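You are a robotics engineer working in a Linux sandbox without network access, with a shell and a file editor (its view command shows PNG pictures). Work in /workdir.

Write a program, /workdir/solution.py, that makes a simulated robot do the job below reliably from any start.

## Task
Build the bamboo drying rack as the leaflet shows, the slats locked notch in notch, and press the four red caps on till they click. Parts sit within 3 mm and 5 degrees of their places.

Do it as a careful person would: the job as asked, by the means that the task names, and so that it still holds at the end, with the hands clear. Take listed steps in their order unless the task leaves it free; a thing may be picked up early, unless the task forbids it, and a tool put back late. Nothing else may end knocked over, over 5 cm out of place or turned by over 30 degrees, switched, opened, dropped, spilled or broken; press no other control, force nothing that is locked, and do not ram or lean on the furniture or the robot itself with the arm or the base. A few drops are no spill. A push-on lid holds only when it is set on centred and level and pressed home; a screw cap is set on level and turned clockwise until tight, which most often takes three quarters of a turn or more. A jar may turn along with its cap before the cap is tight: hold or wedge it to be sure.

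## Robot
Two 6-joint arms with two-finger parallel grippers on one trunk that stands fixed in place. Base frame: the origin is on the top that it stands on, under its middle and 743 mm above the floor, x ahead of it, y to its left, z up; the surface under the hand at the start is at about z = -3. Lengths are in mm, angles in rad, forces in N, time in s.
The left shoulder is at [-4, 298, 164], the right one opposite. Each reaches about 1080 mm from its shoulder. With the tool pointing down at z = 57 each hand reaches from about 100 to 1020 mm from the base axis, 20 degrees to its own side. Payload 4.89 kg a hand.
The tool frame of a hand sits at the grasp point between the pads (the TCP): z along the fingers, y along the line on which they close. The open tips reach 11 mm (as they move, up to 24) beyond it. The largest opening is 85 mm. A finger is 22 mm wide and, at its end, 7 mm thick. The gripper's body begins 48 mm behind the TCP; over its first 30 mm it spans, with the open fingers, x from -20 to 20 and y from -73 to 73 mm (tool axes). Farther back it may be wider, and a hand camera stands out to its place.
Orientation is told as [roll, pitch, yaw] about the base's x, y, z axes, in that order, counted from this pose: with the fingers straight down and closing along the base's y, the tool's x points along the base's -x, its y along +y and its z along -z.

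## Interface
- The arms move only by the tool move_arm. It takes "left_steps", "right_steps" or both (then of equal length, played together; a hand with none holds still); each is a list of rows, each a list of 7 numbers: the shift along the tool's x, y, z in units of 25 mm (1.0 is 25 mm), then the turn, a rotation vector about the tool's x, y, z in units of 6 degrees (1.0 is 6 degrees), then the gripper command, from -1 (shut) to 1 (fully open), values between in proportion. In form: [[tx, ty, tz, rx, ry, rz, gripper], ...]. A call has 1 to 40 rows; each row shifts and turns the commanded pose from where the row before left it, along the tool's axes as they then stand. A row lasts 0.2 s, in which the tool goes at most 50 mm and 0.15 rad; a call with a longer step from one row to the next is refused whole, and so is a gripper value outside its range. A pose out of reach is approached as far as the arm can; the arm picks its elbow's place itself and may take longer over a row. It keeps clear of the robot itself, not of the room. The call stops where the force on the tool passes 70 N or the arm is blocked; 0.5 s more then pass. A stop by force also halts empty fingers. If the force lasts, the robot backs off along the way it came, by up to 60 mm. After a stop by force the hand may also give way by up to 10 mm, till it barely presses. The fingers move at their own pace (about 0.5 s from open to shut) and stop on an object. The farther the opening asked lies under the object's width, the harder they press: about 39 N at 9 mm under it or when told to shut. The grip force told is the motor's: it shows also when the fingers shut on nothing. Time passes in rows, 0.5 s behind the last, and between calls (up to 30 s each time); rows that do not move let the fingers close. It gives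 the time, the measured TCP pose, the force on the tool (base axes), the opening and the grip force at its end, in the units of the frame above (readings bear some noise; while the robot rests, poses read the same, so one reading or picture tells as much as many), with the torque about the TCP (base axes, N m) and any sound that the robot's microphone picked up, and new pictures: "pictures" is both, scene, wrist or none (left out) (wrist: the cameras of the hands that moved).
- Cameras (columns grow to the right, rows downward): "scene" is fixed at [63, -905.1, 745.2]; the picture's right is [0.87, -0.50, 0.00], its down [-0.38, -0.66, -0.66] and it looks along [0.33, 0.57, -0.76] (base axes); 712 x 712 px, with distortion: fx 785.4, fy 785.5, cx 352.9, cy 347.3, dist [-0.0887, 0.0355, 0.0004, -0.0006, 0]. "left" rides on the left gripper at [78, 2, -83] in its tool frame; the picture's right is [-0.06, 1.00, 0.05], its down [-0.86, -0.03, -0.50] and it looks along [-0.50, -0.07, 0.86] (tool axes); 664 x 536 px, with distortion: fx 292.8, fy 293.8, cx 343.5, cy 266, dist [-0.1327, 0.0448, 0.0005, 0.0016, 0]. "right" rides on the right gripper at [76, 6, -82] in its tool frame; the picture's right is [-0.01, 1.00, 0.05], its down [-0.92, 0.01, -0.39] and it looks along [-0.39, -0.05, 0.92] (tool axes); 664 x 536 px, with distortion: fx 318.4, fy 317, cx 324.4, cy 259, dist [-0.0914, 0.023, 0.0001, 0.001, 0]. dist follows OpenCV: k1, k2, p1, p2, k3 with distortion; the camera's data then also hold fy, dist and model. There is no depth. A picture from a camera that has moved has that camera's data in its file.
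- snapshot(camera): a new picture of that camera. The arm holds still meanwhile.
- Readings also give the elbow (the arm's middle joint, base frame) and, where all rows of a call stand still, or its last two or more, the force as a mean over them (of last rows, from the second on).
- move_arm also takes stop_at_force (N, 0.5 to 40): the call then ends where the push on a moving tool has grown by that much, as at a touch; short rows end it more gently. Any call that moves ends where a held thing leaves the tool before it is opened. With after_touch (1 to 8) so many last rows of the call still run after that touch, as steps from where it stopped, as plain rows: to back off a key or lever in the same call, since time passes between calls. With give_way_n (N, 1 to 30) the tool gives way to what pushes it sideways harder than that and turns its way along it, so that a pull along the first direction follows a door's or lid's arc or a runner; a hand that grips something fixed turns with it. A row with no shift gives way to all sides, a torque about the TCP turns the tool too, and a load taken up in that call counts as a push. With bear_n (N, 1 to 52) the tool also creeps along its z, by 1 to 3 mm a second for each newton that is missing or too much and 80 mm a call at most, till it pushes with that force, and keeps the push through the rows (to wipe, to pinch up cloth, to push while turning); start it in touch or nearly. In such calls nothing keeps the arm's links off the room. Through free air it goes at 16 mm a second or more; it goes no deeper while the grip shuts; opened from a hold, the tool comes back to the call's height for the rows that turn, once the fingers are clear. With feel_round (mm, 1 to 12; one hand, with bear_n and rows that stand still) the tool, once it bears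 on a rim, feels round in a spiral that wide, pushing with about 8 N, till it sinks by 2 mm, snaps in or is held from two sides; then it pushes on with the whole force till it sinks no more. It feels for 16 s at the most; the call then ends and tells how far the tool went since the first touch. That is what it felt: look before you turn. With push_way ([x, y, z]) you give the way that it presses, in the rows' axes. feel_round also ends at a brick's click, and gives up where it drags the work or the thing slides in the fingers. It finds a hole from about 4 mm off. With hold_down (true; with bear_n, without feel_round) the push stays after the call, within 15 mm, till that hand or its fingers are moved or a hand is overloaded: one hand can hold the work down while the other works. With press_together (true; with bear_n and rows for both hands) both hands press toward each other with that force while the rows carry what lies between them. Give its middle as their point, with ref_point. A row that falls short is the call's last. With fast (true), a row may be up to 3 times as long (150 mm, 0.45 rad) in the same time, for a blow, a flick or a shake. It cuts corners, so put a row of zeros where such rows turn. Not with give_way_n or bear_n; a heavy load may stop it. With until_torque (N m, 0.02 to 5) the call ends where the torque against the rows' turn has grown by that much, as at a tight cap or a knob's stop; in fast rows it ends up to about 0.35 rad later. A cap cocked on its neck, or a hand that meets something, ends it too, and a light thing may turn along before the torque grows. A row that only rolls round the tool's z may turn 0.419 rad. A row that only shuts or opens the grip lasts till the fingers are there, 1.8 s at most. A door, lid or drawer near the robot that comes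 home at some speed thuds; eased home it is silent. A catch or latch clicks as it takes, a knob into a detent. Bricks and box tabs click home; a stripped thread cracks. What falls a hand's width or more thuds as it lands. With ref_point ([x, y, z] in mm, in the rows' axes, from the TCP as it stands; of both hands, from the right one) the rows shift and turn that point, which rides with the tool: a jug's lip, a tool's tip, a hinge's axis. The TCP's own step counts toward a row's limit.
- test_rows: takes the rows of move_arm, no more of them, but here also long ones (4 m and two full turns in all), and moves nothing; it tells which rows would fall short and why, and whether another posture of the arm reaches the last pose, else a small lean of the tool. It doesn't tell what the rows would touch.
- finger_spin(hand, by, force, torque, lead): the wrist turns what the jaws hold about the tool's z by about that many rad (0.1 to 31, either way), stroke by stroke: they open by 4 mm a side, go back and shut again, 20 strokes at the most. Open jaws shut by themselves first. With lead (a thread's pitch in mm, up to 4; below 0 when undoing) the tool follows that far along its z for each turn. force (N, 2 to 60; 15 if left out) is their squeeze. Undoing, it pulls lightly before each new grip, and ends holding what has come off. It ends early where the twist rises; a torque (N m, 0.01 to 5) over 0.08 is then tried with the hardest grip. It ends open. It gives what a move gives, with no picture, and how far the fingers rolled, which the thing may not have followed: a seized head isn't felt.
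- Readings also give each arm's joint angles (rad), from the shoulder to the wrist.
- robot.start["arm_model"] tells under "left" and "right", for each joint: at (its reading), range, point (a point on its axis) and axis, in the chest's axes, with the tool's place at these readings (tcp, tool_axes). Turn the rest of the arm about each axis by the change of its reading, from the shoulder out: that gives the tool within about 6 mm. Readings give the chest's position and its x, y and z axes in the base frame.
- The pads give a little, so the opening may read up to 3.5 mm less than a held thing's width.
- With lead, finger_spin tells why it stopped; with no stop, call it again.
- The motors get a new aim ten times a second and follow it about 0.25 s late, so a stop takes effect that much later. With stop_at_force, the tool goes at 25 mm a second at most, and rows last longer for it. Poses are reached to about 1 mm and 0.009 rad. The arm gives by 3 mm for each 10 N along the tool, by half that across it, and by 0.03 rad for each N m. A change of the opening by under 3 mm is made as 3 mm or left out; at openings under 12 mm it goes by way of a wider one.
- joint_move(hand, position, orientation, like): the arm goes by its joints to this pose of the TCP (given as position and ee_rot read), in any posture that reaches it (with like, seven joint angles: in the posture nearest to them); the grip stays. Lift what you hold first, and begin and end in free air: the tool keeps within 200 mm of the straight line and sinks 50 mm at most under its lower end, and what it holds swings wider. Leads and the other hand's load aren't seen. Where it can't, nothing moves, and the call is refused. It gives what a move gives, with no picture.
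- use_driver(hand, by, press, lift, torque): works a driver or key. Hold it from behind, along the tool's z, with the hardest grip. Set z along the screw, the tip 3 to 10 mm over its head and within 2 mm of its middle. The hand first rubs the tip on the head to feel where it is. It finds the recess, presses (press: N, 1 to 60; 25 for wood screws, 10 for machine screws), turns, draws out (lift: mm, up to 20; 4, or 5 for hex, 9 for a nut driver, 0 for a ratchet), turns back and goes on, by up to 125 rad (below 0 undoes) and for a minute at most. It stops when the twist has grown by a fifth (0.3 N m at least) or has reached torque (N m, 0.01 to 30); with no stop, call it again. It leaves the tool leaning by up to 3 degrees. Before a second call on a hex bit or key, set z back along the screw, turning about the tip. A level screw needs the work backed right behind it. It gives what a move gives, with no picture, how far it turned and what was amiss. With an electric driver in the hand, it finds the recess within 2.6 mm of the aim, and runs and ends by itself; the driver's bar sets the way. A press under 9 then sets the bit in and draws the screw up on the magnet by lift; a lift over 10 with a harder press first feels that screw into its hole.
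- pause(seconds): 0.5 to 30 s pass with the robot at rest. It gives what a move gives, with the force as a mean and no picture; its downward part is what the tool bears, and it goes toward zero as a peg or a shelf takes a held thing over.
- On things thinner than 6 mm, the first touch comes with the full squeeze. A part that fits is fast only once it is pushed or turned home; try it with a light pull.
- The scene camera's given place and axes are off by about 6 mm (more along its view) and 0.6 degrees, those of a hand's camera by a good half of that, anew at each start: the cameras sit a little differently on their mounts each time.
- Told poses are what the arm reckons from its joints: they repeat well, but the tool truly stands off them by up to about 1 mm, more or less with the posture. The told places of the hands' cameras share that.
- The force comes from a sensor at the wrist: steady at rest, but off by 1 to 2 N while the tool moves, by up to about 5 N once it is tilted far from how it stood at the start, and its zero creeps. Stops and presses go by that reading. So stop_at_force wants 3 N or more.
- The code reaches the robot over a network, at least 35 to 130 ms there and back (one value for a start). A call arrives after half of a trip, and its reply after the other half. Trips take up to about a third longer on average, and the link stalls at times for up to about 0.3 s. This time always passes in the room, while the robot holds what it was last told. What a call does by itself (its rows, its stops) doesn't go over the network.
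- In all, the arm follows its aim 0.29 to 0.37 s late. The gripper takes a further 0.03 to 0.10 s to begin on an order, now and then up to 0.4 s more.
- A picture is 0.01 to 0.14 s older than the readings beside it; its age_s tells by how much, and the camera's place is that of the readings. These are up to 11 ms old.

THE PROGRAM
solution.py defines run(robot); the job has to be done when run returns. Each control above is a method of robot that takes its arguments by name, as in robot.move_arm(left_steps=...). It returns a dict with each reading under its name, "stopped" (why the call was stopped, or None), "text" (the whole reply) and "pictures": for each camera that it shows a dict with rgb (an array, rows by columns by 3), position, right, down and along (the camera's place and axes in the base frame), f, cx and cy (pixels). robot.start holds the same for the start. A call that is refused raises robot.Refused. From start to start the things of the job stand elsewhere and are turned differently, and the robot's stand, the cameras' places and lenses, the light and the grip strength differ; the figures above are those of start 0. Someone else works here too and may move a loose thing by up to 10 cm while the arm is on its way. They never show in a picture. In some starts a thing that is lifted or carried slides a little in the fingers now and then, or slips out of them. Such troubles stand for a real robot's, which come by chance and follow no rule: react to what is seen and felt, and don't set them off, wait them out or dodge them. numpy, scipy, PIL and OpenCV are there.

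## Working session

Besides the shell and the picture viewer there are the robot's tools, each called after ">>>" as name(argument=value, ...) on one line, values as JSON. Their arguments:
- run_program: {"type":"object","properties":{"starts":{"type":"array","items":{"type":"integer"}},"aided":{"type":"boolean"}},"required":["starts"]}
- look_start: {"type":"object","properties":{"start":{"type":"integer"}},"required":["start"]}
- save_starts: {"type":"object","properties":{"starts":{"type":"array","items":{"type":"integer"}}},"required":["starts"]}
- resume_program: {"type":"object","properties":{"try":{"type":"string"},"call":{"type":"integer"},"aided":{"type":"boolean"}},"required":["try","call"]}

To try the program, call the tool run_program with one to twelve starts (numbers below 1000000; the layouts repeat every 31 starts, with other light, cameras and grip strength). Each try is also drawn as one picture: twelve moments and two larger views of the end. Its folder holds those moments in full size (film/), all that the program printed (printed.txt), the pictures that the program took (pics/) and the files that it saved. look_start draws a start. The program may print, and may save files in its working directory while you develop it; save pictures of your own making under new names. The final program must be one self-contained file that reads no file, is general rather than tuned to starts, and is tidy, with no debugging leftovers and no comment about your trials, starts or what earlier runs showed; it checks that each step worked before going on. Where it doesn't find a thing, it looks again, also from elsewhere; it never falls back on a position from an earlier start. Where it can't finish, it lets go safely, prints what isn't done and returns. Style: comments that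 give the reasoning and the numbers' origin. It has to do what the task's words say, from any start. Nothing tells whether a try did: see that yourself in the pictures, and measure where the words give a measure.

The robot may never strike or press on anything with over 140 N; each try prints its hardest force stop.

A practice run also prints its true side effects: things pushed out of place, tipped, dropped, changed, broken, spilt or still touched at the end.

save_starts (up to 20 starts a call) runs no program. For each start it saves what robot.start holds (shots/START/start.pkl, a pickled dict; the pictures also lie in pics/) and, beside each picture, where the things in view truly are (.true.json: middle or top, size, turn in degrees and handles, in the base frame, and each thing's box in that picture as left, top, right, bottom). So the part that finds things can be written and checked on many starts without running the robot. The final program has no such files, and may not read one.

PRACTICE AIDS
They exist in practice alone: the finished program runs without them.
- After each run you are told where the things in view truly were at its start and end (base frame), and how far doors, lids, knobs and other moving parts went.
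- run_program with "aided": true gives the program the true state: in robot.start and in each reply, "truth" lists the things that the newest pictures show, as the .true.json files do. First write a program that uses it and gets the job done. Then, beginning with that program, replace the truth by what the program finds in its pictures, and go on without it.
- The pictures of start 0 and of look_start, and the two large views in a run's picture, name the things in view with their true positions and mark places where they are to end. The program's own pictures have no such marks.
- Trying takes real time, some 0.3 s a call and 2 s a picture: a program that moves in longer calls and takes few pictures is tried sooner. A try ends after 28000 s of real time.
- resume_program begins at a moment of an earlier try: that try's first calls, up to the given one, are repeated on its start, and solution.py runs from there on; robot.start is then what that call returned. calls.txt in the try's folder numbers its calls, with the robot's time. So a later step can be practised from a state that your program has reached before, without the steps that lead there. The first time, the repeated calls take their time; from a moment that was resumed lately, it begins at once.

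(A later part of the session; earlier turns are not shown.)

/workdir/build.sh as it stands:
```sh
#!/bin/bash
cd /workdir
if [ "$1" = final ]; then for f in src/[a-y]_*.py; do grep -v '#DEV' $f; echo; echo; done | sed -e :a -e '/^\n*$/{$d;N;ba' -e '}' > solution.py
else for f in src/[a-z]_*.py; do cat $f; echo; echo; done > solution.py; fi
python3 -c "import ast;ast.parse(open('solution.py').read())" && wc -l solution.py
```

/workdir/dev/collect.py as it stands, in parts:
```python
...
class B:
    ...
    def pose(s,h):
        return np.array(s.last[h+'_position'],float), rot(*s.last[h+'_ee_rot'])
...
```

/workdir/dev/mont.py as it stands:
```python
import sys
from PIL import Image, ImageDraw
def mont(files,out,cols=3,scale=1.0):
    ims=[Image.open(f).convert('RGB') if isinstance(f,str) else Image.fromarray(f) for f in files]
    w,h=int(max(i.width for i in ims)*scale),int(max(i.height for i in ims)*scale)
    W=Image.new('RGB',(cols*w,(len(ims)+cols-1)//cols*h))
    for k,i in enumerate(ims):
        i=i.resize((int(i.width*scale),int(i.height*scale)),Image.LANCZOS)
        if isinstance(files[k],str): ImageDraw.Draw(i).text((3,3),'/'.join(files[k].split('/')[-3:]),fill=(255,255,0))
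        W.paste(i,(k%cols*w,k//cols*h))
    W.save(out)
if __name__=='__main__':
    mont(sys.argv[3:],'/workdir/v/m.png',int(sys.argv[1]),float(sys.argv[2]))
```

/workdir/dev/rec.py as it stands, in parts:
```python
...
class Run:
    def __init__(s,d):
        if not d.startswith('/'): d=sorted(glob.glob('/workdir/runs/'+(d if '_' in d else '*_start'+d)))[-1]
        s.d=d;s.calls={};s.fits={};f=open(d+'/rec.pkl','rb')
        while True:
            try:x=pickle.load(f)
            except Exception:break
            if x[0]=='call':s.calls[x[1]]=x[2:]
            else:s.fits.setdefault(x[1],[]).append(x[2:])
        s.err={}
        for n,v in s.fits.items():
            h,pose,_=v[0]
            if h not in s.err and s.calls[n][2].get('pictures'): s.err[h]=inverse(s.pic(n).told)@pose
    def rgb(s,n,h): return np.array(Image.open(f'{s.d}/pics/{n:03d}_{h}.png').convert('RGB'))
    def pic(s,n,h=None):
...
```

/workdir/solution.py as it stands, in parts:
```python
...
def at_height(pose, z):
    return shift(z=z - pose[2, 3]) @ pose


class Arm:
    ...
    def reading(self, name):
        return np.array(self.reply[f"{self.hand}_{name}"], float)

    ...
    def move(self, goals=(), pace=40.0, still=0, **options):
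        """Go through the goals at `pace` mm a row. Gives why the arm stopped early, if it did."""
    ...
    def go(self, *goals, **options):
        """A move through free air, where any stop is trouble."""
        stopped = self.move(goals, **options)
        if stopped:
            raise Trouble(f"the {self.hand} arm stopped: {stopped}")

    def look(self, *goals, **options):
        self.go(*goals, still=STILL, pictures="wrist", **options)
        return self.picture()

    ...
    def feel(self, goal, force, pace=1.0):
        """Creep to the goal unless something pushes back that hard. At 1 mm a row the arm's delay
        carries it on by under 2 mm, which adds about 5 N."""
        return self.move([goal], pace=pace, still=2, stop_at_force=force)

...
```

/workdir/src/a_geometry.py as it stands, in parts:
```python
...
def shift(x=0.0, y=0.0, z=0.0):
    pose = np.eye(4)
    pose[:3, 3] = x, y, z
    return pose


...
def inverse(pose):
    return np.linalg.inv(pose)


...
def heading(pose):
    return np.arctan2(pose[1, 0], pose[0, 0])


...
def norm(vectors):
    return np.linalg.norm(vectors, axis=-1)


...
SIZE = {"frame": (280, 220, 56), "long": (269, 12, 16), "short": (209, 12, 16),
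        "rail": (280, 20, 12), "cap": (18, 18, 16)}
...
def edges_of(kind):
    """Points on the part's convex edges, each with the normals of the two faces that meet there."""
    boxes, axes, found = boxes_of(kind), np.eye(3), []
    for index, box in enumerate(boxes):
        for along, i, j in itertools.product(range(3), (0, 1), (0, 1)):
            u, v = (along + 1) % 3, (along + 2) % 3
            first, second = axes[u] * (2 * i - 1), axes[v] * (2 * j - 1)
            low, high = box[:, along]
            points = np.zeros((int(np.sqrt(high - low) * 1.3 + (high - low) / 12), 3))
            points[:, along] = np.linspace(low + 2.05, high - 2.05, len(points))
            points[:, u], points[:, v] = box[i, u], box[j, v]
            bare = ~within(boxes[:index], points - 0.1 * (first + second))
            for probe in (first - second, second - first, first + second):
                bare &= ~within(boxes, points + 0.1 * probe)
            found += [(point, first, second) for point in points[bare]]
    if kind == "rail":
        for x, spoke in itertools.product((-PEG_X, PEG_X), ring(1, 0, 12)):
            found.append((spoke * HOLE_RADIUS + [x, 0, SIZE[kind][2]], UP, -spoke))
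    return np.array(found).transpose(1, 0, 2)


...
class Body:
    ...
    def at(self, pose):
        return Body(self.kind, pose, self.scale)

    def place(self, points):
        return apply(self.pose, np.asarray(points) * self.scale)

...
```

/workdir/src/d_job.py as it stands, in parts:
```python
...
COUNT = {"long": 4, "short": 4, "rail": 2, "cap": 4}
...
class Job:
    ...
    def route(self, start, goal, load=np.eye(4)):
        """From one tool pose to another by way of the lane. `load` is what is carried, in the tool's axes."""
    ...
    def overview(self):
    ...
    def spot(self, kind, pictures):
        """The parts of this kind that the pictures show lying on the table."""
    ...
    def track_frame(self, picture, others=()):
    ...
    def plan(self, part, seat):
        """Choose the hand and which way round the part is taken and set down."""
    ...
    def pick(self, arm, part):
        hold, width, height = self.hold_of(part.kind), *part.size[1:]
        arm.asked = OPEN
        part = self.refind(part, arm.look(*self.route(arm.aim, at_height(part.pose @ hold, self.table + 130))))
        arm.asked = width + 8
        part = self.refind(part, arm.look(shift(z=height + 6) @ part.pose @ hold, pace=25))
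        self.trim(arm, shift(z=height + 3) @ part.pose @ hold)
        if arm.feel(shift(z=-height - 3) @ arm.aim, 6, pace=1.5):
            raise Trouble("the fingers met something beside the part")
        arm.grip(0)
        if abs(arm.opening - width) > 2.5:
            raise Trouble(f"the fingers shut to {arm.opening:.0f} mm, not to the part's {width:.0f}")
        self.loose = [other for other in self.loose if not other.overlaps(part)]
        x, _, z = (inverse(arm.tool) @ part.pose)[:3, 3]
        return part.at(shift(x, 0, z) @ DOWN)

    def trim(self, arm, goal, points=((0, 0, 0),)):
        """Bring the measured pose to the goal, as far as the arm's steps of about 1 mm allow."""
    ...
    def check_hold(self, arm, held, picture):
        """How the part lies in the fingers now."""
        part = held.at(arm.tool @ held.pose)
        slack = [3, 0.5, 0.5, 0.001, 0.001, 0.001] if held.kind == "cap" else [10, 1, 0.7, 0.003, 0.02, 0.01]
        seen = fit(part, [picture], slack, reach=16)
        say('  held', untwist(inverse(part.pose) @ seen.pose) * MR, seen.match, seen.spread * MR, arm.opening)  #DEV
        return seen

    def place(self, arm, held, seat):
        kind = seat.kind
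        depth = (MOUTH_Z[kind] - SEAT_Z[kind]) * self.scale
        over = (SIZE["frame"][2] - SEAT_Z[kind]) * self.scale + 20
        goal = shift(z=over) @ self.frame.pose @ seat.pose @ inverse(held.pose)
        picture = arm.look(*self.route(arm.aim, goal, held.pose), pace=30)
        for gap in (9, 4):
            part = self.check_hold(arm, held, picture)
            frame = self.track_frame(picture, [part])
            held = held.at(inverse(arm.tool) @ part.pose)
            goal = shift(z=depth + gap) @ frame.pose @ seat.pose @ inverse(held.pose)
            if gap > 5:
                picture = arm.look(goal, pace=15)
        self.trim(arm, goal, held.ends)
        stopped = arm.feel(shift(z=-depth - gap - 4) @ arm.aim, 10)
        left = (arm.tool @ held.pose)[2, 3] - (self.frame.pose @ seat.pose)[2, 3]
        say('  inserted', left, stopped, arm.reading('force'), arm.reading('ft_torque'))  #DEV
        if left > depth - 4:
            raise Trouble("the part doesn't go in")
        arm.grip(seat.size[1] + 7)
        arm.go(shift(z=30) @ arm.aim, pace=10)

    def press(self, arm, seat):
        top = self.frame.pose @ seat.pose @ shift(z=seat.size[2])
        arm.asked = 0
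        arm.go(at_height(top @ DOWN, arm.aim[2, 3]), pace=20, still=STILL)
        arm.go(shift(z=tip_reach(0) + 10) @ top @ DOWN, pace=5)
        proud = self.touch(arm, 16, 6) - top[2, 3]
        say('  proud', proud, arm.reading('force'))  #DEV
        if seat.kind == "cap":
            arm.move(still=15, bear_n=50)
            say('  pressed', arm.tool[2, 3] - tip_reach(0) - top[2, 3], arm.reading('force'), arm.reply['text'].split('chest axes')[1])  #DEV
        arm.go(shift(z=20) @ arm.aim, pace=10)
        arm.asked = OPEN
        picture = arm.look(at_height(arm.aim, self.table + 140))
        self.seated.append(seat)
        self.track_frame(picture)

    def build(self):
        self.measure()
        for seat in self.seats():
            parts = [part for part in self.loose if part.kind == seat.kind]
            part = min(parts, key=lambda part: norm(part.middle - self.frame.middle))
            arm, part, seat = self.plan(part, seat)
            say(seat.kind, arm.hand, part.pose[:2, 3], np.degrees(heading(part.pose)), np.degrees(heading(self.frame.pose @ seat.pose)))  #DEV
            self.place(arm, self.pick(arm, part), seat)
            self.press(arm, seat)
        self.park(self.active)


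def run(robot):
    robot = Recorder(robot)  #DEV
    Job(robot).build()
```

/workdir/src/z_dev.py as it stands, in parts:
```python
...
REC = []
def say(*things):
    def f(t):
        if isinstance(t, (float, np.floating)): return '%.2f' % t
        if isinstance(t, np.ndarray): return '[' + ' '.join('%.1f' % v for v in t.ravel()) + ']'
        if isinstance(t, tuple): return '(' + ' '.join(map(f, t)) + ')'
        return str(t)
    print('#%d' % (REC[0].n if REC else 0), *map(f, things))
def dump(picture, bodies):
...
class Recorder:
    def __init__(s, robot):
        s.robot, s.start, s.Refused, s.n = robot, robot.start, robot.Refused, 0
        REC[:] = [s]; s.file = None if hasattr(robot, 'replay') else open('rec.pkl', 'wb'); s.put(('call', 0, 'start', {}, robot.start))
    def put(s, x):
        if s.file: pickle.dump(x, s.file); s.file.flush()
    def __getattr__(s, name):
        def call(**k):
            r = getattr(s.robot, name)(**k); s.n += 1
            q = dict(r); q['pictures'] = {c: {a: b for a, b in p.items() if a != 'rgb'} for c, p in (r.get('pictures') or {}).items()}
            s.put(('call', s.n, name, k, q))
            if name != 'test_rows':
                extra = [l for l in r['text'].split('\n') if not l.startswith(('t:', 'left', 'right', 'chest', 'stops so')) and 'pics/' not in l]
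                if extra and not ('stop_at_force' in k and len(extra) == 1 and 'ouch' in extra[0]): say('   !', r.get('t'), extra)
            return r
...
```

View /workdir/v/m.png

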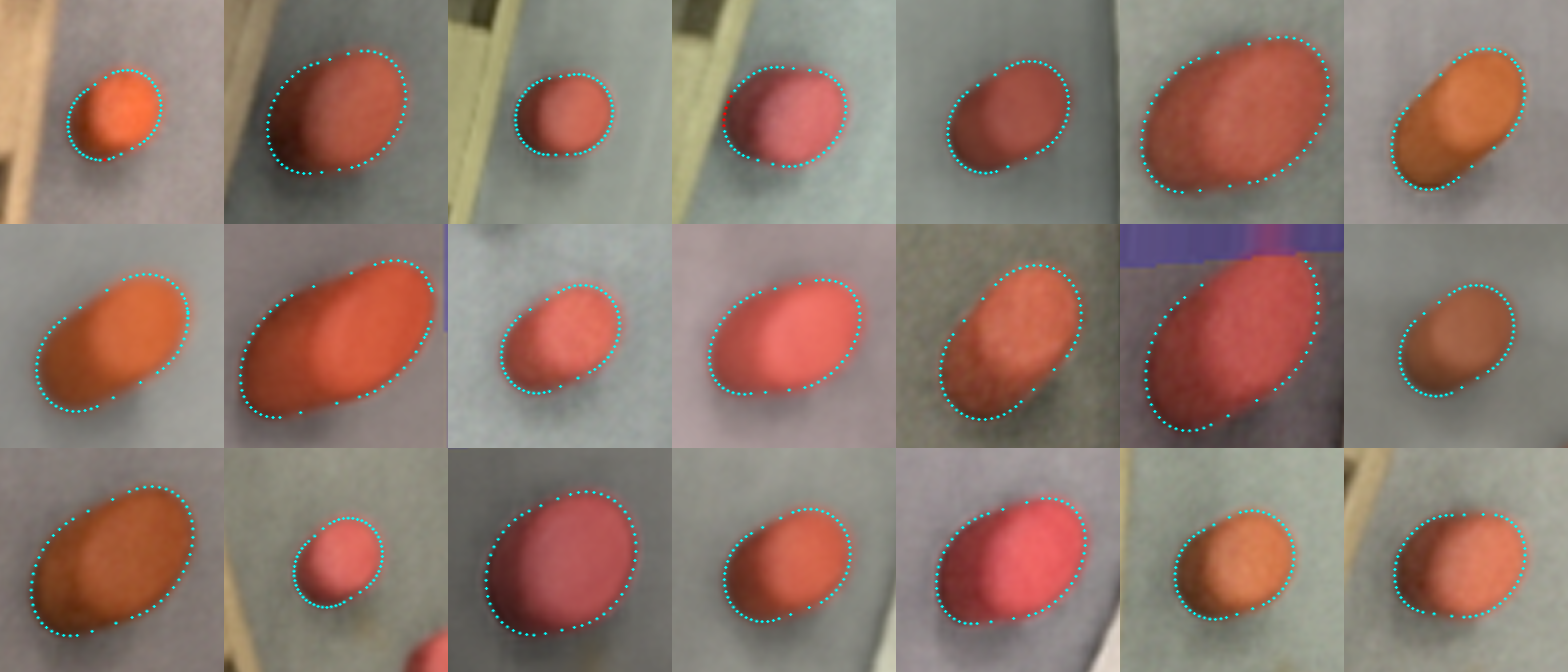

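```bash
cd /workdir && ls -la runs/008_start1 . | head -40; ls runs/008_start1/pics | grep png | tr '\n' ' '; sed -n 17,30p runs/008_start1/calls.txt; python3 dev/mont.py 3 0.9 runs/008_start1/pics/0{29,35,36}_right.png
```

```text
.:
total 88
drwxr-xr-x  9 agent agent  4096 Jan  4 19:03 .
drwxr-xr-x 22 root  root   4096 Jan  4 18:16 ..
-rwxr-xr-x  1 agent agent   327 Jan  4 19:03 build.sh
drwxr-xr-x  2 agent agent  4096 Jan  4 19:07 dev
drwxr-xr-x  2 agent agent  4096 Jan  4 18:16 pics
drwxr-xr-x 22 agent agent  4096 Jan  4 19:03 runs
drwxr-xr-x 34 agent agent  4096 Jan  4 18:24 shots
-rw-r--r--  1 agent agent 48210 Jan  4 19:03 solution.py
drwxr-xr-x  2 agent agent  4096 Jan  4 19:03 src
drwxr-xr-x  3 agent agent  4096 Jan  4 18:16 start0
drwxr-xr-x  2 agent agent  4096 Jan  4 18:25 v

runs/008_start1:
total 1196
drwxr-xr-x  4 agent agent    4096 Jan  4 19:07 .
drwxr-xr-x 22 agent agent    4096 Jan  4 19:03 ..
-rw-r--r--  1 agent agent    1467 Jan  1  1970 calls.txt
drwxr-xr-x  2 agent agent    4096 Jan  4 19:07 film
-rw-r--r--  1 agent agent 1144200 Jan  1  1970 film.png
drwxr-xr-x  2 agent agent    4096 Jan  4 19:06 pics
-rw-r--r--  1 agent agent    4277 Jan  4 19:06 printed.txt
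-rw-r--r--  1 agent agent   48210 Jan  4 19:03 solution.py
000_left.png 000_right.png 000_scene.png 004_left.png 007_right.png 008_right.png 010_right.png 013_right.png 015_right.png 018_right.png 022_left.png 024_left.png 027_left.png 038_right.png 039_right.png 047_right.png 049_right.png 061_right.png 064_right.png 066_right.png 073_right.png 075_right.png 091_right.png 095_right.png 096_right.png 17 46.9 s test_rows
18 50.8 s move_arm
19 50.9 s test_rows
20 55.0 s move_arm
21 57.3 s move_arm
22 59.0 s move_arm
23 62.0 s move_arm
24 63.3 s move_arm
25 79.2 s move_arm
26 79.3 s test_rows
27 79.4 s test_rows
28 83.7 s move_arm
29 85.9 s move_arm
30 87.6 s move_armTraceback (most recent call last):
  File "/workdir/dev/mont.py", line 13, in <module>
    mont(sys.argv[3:],'/workdir/v/m.png',int(sys.argv[1]),float(sys.argv[2]))
    ~~~~^^^^^^^^^^^^^^^^^^^^^^^^^^^^^^^^^^^^^^^^^^^^^^^^^^^^^^^^^^^^^^^^^^^^^
  File "/workdir/dev/mont.py", line 4, in mont
    ims=[Image.open(f).convert('RGB') if isinstance(f,str) else Image.fromarray(f) for f in files]
         ~~~~~~~~~~^^^
    fp = builtins.open(filename, "rb")
FileNotFoundError: [Errno 2] No such file or directory: 'runs/008_start1/pics/029_right.png'
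```

```bash
cd /workdir && python3 dev/mont.py 3 0.9 runs/008_start1/pics/0{39,47,49,61,95,96}_right.png
```

```text
(no output)
```

View /workdir/v/m.png

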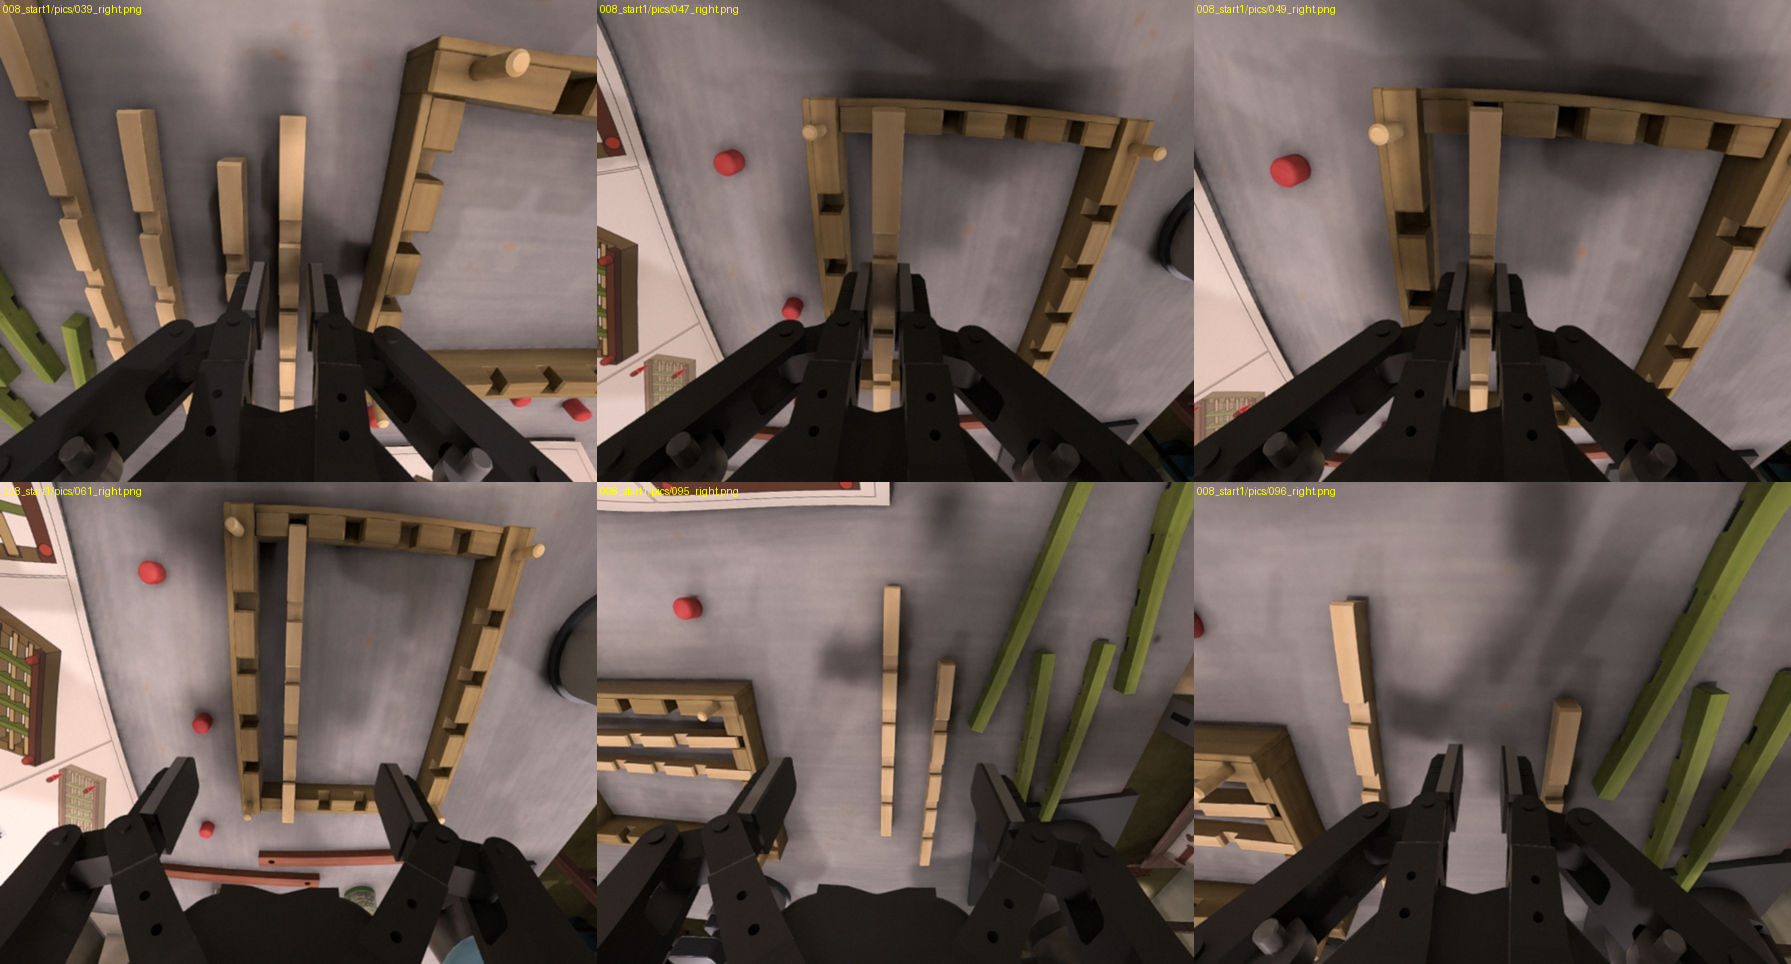

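```bash
cd /workdir && ls -l --time-style=full-iso runs/007_*/printed.txt runs/007_*/solution.py | awk '{print $7,$9}' | cut -c1-8,19- | sort | head -24 | tr '\n' ';'; python3 - <<'E'
s=open('src/a_geometry.py').read()
s=s.replace('''            for probe in (first - second''','''            if kind != "frame" and along == 1:  # a notch's lips are bevelled, so they show no one edge
                bare &= abs(points[:, 0]) == SIZE[kind][0] / 2
            for probe in (first - second''')
open('src/a_geometry.py','w').write(s)
s=open('src/d_job.py').read()
a=s.index('        goal = shift(z=over) @');b=s.index('        self.trim(arm, goal, held.ends)')
s=s[:a]+'''        aside = shift(x=0 if kind == "cap" else 28 * self.scale)
        goal = shift(z=over) @ self.frame.pose @ seat.pose @ aside @ inverse(held.pose)
        picture = arm.look(*self.route(arm.aim, goal, held.pose), pace=30)
        part = self.check_hold(arm, held, picture)
        frame = self.track_frame(picture, [part])
        held, gap = held.at(inverse(arm.tool) @ part.pose), 4
        goal = shift(z=depth + gap) @ frame.pose @ seat.pose @ inverse(held.pose)
        arm.go(at_height(goal, arm.aim[2, 3]))
'''+s[b:]
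s=s.replace('''        self.trim(arm, shift(z=height + 3) @ part.pose @ hold)
        if arm.feel(shift(z=-height - 3) @ arm.aim, 6, pace=1.5):''','''        if arm.move([shift(z=height + 4) @ part.pose @ hold, part.pose @ hold], pace=2, stop_at_force=6):''')
s=s.replace('''        if seat.kind == "cap":
            arm.move(still=15, bear_n=50)''','''        for force in ((50,) if seat.kind == "cap" else (10, 30) if proud > 1 else ()):
            arm.move(still=10, bear_n=force)''')
s=s.replace('''            parts = [part for part in self.loose if part.kind == seat.kind]
            part = min(parts, key=lambda part: norm(part.middle - self.frame.middle))
            arm, part, seat = self.plan(part, seat)
            say(seat.kind, arm.hand, part.pose[:2, 3], np.degrees(heading(part.pose)), np.degrees(heading(self.frame.pose @ seat.pose)))  #DEV
            self.place(arm, self.pick(arm, part), seat)
''','''            for attempt in range(2):
                parts = [part for part in self.loose if part.kind == seat.kind]
                part = min(parts, key=lambda part: norm(part.middle - self.frame.middle))
                arm, part, seat = self.plan(part, seat)
                say(seat.kind, arm.hand, part.pose[:2, 3], np.degrees(heading(part.pose)), np.degrees(heading(self.frame.pose @ seat.pose)))  #DEV
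                try:
                    held = self.pick(arm, part)
                    break
                except Trouble as trouble:
                    say(trouble)
                    pictures = self.overview()
                    self.loose = [part for kind in COUNT for part in self.spot(kind, pictures)]
            self.place(arm, held, seat)
''')
s=s.replace('''    Job(robot).build()
''','''    try:  #DEV
        Job(robot).build()  #DEV
    except Exception:  #DEV
        import traceback; traceback.print_exc()  #DEV
    robot.close()  #DEV
''')
s=s.replace("say('  inserted', left, stopped,","say('  inserted', left, bool(stopped),").replace(", arm.reply['text'].split('chest axes')[1])",")").replace("arm.reading('ft_torque'))","arm.reading('ft_torque') * 1e3)")
open('src/d_job.py','w').write(s)
s=open('src/z_dev.py').read()
s=s.replace("print('#%d' % (REC[0].n if REC else 0), *map(f, things))","line = ' '.join(['#%d' % (REC[0].n if REC else 0), *map(f, things)])\n    if REC and REC[0].file: REC[0].lines.append(line)\n    else: print(line)")
s=s.replace("REC[:] = [s];","REC[:] = [s]; s.lines = []; s.t0 = time.time();")
s=s.replace("'ouch' in extra[0]","'changed by as much' in extra[0]")
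s=s.replace("    def put(s, x):","    def close(s):\n        say('real time', time.time() - s.t0, 'cpu', time.process_time())\n        if s.file: s.file.close(); open('say.txt', 'w').write('\\n'.join(s.lines) + '\\n')\n    def put(s, x):")
open('src/z_dev.py','w').write(s)
s=open('dev/rec.py').read()
s=s.replace("        s.err={}\n","        s.err={};s.png={}\n        for h in('left','right','scene'):\n            F=sorted(glob.glob(d+f'/pics/*_{h}.png'),key=lambda f:int(f.split('/')[-1].split('_')[0]))\n            s.png.update(zip([(n,h) for n,c in s.calls.items() if h in c[2].get('pictures',{})],F))\n")
s=s.replace("f'{s.d}/pics/{n:03d}_{h}.png'","s.png[n,h]")
open('dev/rec.py','w').write(s)
E
./build.sh
```

```text
18:38:51 runs/007_start68/printed.txt;18:38:51 runs/007_start68/solution.py;18:38:51 runs/007_start79/solution.py;18:38:51 runs/007_start83/printed.txt;18:38:51 runs/007_start83/solution.py;18:38:51 runs/007_start92/printed.txt;18:38:51 runs/007_start92/solution.py;18:38:52 runs/007_start79/printed.txt;18:39:15 runs/007_start63/solution.py;18:39:15 runs/007_start90/printed.txt;18:39:15 runs/007_start90/solution.py;18:39:16 runs/007_start63/printed.txt;18:39:16 runs/007_start70/printed.txt;18:39:16 runs/007_start70/solution.py;18:39:16 runs/007_start88/solution.py;18:39:17 runs/007_start88/printed.txt;18:39:29 runs/007_start62/solution.py;18:39:30 runs/007_start62/printed.txt;18:39:38 runs/007_start82/solution.py;18:39:39 runs/007_start82/printed.txt;18:39:40 runs/007_start71/solution.py;18:39:40 runs/007_start91/printed.txt;18:39:40 runs/007_start91/solution.py;18:39:41 runs/007_start71/printed.txt;1006 solution.py
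```

>>> run_program(starts=[1,2,4], aided=true)

```text
start 1: the program ran to its end; ended at 127 s after 47 calls; force stops 0; side effects: the hand isn't clear of lat long0; picture: runs/009_start1/film.png
truly, at the start (base frame, mm): rack frame middle [242.0, 23.0, 19.0], turned -97.0 degrees; long slat middle [275.0, -159.0, 0.0], turned -5.0 degrees; short slat middle [359.0, -349.0, 0.0], turned -21.0 degrees; long slat middle [292.0, -192.0, 0.0], turned -7.0 degrees; long slat middle [264.0, -236.0, 0.0], turned -7.0 degrees; short slat middle [240.0, -411.0, 0.0], turned -6.0 degrees; long slat middle [205.0, -275.0, 0.0], turned -7.0 degrees; short slat middle [391.0, -452.0, 0.0], turned 0.0 degrees; top rail middle [418.0, 289.0, -2.0], turned 171.0 degrees; top rail middle [234.0, 261.0, -2.0], turned -5.0 degrees; peg cap middle [420.0, 189.0, 0.0], turned 52.0 degrees; peg cap middle [422.0, 120.0, 0.0], turned -126.0 degrees; peg cap middle [386.0, 44.0, 0.0], turned 95.0 degrees; peg cap middle [397.0, -89.0, 0.0], turned 145.0 degrees; leaflet middle [565.0, -59.0, 125.0], turned -97.0 degrees; satay middle [430.0, 345.0, 9.0], turned -87.0 degrees
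truly, at the end (base frame, mm): rack frame middle [242.0, 23.0, 19.0], turned -97.0 degrees; long slat middle [298.0, 16.0, 12.0], turned 83.0 degrees; short slat middle [359.0, -349.0, 0.0], turned -21.0 degrees; long slat middle [292.0, -192.0, 0.0], turned -7.0 degrees; short slat middle [234.0, -367.0, 0.0], turned -2.0 degrees; long slat middle [264.0, -236.0, 0.0], turned -7.0 degrees; short slat middle [240.0, -411.0, 0.0], turned -6.0 degrees; long slat middle [205.0, -275.0, 0.0], turned -7.0 degrees; short slat middle [391.0, -452.0, 0.0], turned 0.0 degrees; top rail middle [418.0, 289.0, -2.0], turned 171.0 degrees; top rail middle [234.0, 261.0, -2.0], turned -5.0 degrees; peg cap middle [420.0, 189.0, 0.0], turned 52.0 degrees; peg cap middle [422.0, 120.0, 0.0], turned -126.0 degrees; peg cap middle [386.0, 44.0, 0.0], turned 95.0 degrees; peg cap middle [397.0, -89.0, 0.0], turned 145.0 degrees; leaflet middle [565.0, -59.0, 125.0], turned -97.0 degrees
#20 calibrated [240.9 23.0 -9.7] 0.92
#24 calibrated [240.9 23.0 -7.5] 0.92 0.94
#24 loose [('long', [290.0, -192.0]), ('long', [203.0, -275.0]), ('long', [275.0, -159.0]), ('long', [264.0, -234.0]), ('long', [694.0, 179.0]), ('short', [389.0, -450.0]), ('short', [233.0, -366.0]), ('short', [239.0, -409.0]), ('short', [357.0, -348.0]), ('rail', [416.0, 289.0]), ('rail', [233.0, 260.0]), ('cap', [421.0, 121.0]), ('cap', [419.0, 189.0]), ('cap', [385.0, 45.0]), ('cap', [395.0, -88.0]), ('cap', [697.0, 83.0])]
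#27 long right [274.6 -158.8] -5.47 82.66
#28   part [-0.5 -0.2 0.0 0.0 0.0 -0.1] 0.97 (0.98 0.03 1.00)
#29   part [0.2 -0.1 -0.0 0.0 -0.0 0.6] 1.00 (0.99 0.08 0.71)
#32   held [0.4 0.5 -0.1 -0.1 -7.6 1.1] 1.00 [0.2 0.2 0.7 3.0 11.5 2.0] 11.20
#32   frame [0.1 -0.4 0.1 0.9 -0.3 1.8] 0.85 [0.0 0.1 0.1 1.4 1.2 0.6]
#34    trim [1.2 0.1 1.1 0.3 0.2 0.6]
#35    trim [-0.0 0.3 -0.2 1.4 0.2 1.0]
#36    trim [0.8 0.2 0.4 -0.1 0.3 -0.1]
#37    trim [-1.0 -0.1 -0.1 0.4 -0.3 1.6]
#39   inserted 1.49 True [0.5 0.1 0.6] [160.0 80.0 30.0]
#44   proud 1.53 [0.5 0.2 1.0]
#45   pressed 1.43 [-1.9 -2.5 11.7]
#46   pressed 1.33 [-5.5 -6.4 29.6]
Traceback (most recent call last):
  File "solution.py", line 966, in run
    Job(robot).build()  #DEV
    ~~~~~~~~~~~~~~~~^^
  File "solution.py", line 959, in build
    self.press(arm, seat)
    ~~~~~~~~~~^^^^^^^^^^^
  File "solution.py", line 937, in press
    arm.go(shift(z=20) @ arm.aim, pace=10)
    ~~~~~~^^^^^^^^^^^^^^^^^^^^^^^^^^^^^^^^
  File "solution.py", line 646, in go
    raise Trouble(f"the {self.hand} arm stopped: {stopped}")
<run_path>.Trouble: the right arm stopped: it ended elsewhere
#47 real time 136.58 cpu 19.68

start 2: the program ran to its end; ended at 128 s after 47 calls; force stops 0; side effects: the hand isn't clear of lat long0; picture: runs/009_start2/film.png
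truly, at the start (base frame, mm): rack frame middle [282.0, 53.0, 23.0], turned -2.0 degrees; long slat middle [323.0, -153.0, 2.0], turned -3.0 degrees; short slat middle [304.0, -326.0, 2.0], turned -2.0 degrees; long slat middle [321.0, -190.0, 2.0], turned 0.0 degrees; short slat middle [343.0, -388.0, 2.0], turned 178.0 degrees; long slat middle [308.0, -225.0, 2.0], turned 2.0 degrees; short slat middle [355.0, -427.0, 2.0], turned -1.0 degrees; long slat middle [488.0, -301.0, 2.0], turned -11.0 degrees; short slat middle [318.0, -481.0, 2.0], turned -176.0 degrees; top rail middle [340.0, 260.0, -1.0], turned -4.0 degrees; top rail middle [279.0, 216.0, -1.0], turned 0.0 degrees; peg cap middle [463.0, 306.0, 2.0], turned 55.0 degrees; peg cap middle [428.0, -112.0, 2.0], turned -86.0 degrees; peg cap middle [469.0, 101.0, 2.0], turned 98.0 degrees; peg cap middle [341.0, -97.0, 2.0], turned -6.0 degrees; leaflet middle [594.0, 10.0, 126.0], turned -93.0 degrees
truly, at the end (base frame, mm): rack frame middle [282.0, 53.0, 23.0], turned -2.0 degrees; long slat middle [284.0, 117.0, 14.0], turned -2.0 degrees; short slat middle [304.0, -326.0, 2.0], turned -2.0 degrees; long slat middle [321.0, -190.0, 2.0], turned 0.0 degrees; short slat middle [343.0, -388.0, 2.0], turned 178.0 degrees; long slat middle [308.0, -225.0, 2.0], turned 2.0 degrees; short slat middle [355.0, -427.0, 2.0], turned -1.0 degrees; long slat middle [488.0, -301.0, 2.0], turned -11.0 degrees; short slat middle [318.0, -481.0, 2.0], turned -176.0 degrees; top rail middle [340.0, 260.0, -1.0], turned -4.0 degrees; top rail middle [279.0, 216.0, -1.0], turned 0.0 degrees; peg cap middle [463.0, 306.0, 2.0], turned 55.0 degrees; peg cap middle [428.0, -112.0, 2.0], turned -86.0 degrees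; peg cap middle [469.0, 101.0, 2.0], turned 98.0 degrees; peg cap middle [341.0, -97.0, 2.0], turned -6.0 degrees; green pot middle [247.0, 327.0, 7.0], turned -107.0 degrees
#20 calibrated [282.4 53.2 -7.3] 0.90
#24 calibrated [282.4 53.2 -7.3] 0.90 1.06
#24 loose [('long', [487.0, -302.0]), ('long', [324.0, -153.0]), ('long', [322.0, -190.0]), ('long', [309.0, -224.0]), ('short', [305.0, -327.0]), ('short', [355.0, -425.0]), ('short', [318.0, -479.0]), ('short', [343.0, -387.0]), ('rail', [340.0, 260.0]), ('rail', [279.0, 215.0]), ('cap', [469.0, 101.0]), ('cap', [428.0, -112.0]), ('cap', [463.0, 305.0]), ('cap', [342.0, -97.0])]
#27 long right [324.4 -153.0] -2.84 -2.00
#28   part [0.1 -0.2 -0.0 -0.0 0.0 -0.4] 0.99 (0.95 0.07 1.00)
#29   part [0.4 0.3 -0.1 0.0 -0.1 -0.3] 1.00 (0.99 0.14 0.76)
#32   held [-0.4 0.2 -0.1 -0.0 -10.5 -1.3] 0.98 [0.1 0.2 0.6 3.0 8.6 1.4] 12.80
#32   frame [-0.7 -0.2 0.3 1.0 1.5 -1.0] 0.82 [0.1 0.1 0.1 1.4 1.2 0.6]
#34    trim [1.4 -0.2 1.1 1.5 0.5 -1.0]
#35    trim [0.0 0.4 -0.0 -0.0 -1.0 0.8]
#36    trim [0.0 0.4 -0.0 -0.0 -1.0 0.8]
#37    trim [-0.1 -0.0 -1.0 -0.0 0.9 -0.2]
#39   inserted 2.01 True [-0.4 0.1 1.3] [-40.0 30.0 10.0]
#44   proud 2.84 [0.1 0.1 0.6]
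#45   pressed 2.74 [-1.7 -3.1 10.0]
#46   pressed 2.64 [-5.4 -9.0 32.3]
Traceback (most recent call last):
  File "solution.py", line 966, in run
    Job(robot).build()  #DEV
    ~~~~~~~~~~~~~~~~^^
  File "solution.py", line 959, in build
    self.press(arm, seat)
    ~~~~~~~~~~^^^^^^^^^^^
  File "solution.py", line 937, in press
    arm.go(shift(z=20) @ arm.aim, pace=10)
    ~~~~~~^^^^^^^^^^^^^^^^^^^^^^^^^^^^^^^^
  File "solution.py", line 646, in go
    raise Trouble(f"the {self.hand} arm stopped: {stopped}")
<run_path>.Trouble: the right arm stopped: it ended elsewhere
#47 real time 141.83 cpu 18.77

start 4: the program ran to its end; ended at 130 s after 45 calls; force stops 0; side effects: the hand isn't clear of lat long0; picture: runs/009_start4/film.png
truly, at the start (base frame, mm): rack frame middle [327.0, -90.0, 19.0], turned -79.0 degrees; long slat middle [339.0, -286.0, 0.0], turned -1.0 degrees; short slat middle [420.0, -450.0, 0.0], turned 1.0 degrees; long slat middle [340.0, -337.0, 0.0], turned 9.0 degrees; short slat middle [435.0, -416.0, 0.0], turned 3.0 degrees; long slat middle [389.0, -368.0, 0.0], turned 12.0 degrees; short slat middle [369.0, -557.0, 0.0], turned 16.0 degrees; long slat middle [391.0, -508.0, 0.0], turned 12.0 degrees; short slat middle [540.0, -555.0, 0.0], turned 9.0 degrees; top rail middle [297.0, 119.0, -2.0], turned 7.0 degrees; top rail middle [334.0, 86.0, -2.0], turned 6.0 degrees; peg cap middle [445.0, 17.0, 0.0], turned 92.0 degrees; peg cap middle [408.0, -247.0, 0.0], turned 15.0 degrees; peg cap middle [470.0, -57.0, 0.0], turned 99.0 degrees; peg cap middle [493.0, -189.0, 0.0], turned 94.0 degrees; leaflet middle [620.0, -99.0, 125.0], turned -83.0 degrees
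truly, at the end (base frame, mm): rack frame middle [327.0, -90.0, 19.0], turned -79.0 degrees; long slat middle [384.0, -79.0, 12.0], turned 101.0 degrees; short slat middle [420.0, -450.0, 0.0], turned 1.0 degrees; long slat middle [340.0, -337.0, 0.0], turned 9.0 degrees; short slat middle [435.0, -416.0, 0.0], turned 3.0 degrees; long slat middle [389.0, -368.0, 0.0], turned 12.0 degrees; short slat middle [369.0, -557.0, 0.0], turned 16.0 degrees; long slat middle [391.0, -508.0, 0.0], turned 12.0 degrees; short slat middle [540.0, -555.0, 0.0], turned 9.0 degrees; top rail middle [297.0, 119.0, -2.0], turned 7.0 degrees; top rail middle [334.0, 86.0, -2.0], turned 6.0 degrees; peg cap middle [445.0, 17.0, 0.0], turned 92.0 degrees; peg cap middle [408.0, -247.0, 0.0], turned 15.0 degrees; peg cap middle [470.0, -57.0, 0.0], turned 99.0 degrees; peg cap middle [493.0, -189.0, 0.0], turned 94.0 degrees; leaflet middle [620.0, -99.0, 125.0], turned -83.0 degrees
#20 calibrated [327.5 -89.3 -6.8] 0.90
#24 calibrated [327.5 -89.3 -7.5] 0.90 0.95
#24 loose [('long', [339.0, -285.0]), ('long', [340.0, -337.0]), ('long', [391.0, -506.0]), ('long', [389.0, -366.0]), ('short', [539.0, -552.0]), ('short', [370.0, -555.0]), ('short', [435.0, -415.0]), ('short', [419.0, -448.0]), ('rail', [297.0, 119.0]), ('rail', [334.0, 87.0]), ('cap', [408.0, -246.0]), ('cap', [493.0, -188.0]), ('cap', [445.0, 18.0]), ('cap', [470.0, -56.0]), ('cap', [635.0, 67.0])]
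#27 long right [339.2 -285.5] -0.56 100.66
#28   part [-0.5 0.2 0.0 0.0 0.0 -0.5] 0.97 (0.99 0.00 1.00)
#29   part [0.4 0.3 -0.0 -0.0 -0.0 0.1] 0.99 (1.00 0.01 0.71)
#32   held [0.3 -0.0 -0.2 0.2 -10.9 -3.9] 0.97 [0.1 0.1 0.6 2.9 9.7 1.4] 11.60
#32   frame [0.0 0.4 -0.2 -0.1 -1.6 0.6] 0.79 [0.0 0.1 0.1 1.3 1.1 0.5]
#34    trim [1.1 -1.7 -2.1 0.6 -1.8 -3.3]
#35    trim [-0.1 -1.0 -0.4 1.6 -0.7 0.5]
#36    trim [0.1 -0.3 0.1 0.3 -0.2 -0.8]
#37   inserted 1.79 True [0.0 0.1 0.4] [50.0 -10.0 -10.0]
#42   proud 1.85 [0.1 0.1 0.7]
#43   pressed 1.75 [-2.6 -1.6 11.0]
#44   pressed 1.65 [-7.2 -4.4 29.8]
Traceback (most recent call last):
  File "solution.py", line 966, in run
    Job(robot).build()  #DEV
    ~~~~~~~~~~~~~~~~^^
  File "solution.py", line 959, in build
    self.press(arm, seat)
    ~~~~~~~~~~^^^^^^^^^^^
  File "solution.py", line 937, in press
    arm.go(shift(z=20) @ arm.aim, pace=10)
    ~~~~~~^^^^^^^^^^^^^^^^^^^^^^^^^^^^^^^^
  File "solution.py", line 646, in go
    raise Trouble(f"the {self.hand} arm stopped: {stopped}")
<run_path>.Trouble: the right arm stopped: it ended elsewhere
#45 real time 143.63 cpu 19.33
```

```bash
cd /workdir/dev && ls ../runs/009_start1; python3 - <<'E'
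from rec import *
R=Run('009_start2')
for n in range(39,48):
    nm,k,r=R.calls[n];print(n,{a:b for a,b in k.items() if 'steps' not in a},np.sum(k['right_steps'],0)[:3]*25,r['right_position'],r['right_force'],r['text'].split('\n')[-2:])
E
cd .. ; python3 dev/mont.py 3 0.9 runs/008_start1/pics/09{1,5,6}_right.png runs/003_start0/pics/0{06,07,09}_right.png
```

```text
calls.txt
film
film.png
pics
printed.txt
solution.py
Traceback (most recent call last):
  File "<stdin>", line 2, in <module>
  File "/workdir/dev/rec.py", line 6, in __init__
    s.d=d;s.calls={};s.fits={};f=open(d+'/rec.pkl','rb')
                                 ~~~~^^^^^^^^^^^^^^^^^^^
FileNotFoundError: [Errno 2] No such file or directory: '/workdir/runs/009_start2/rec.pkl'
```

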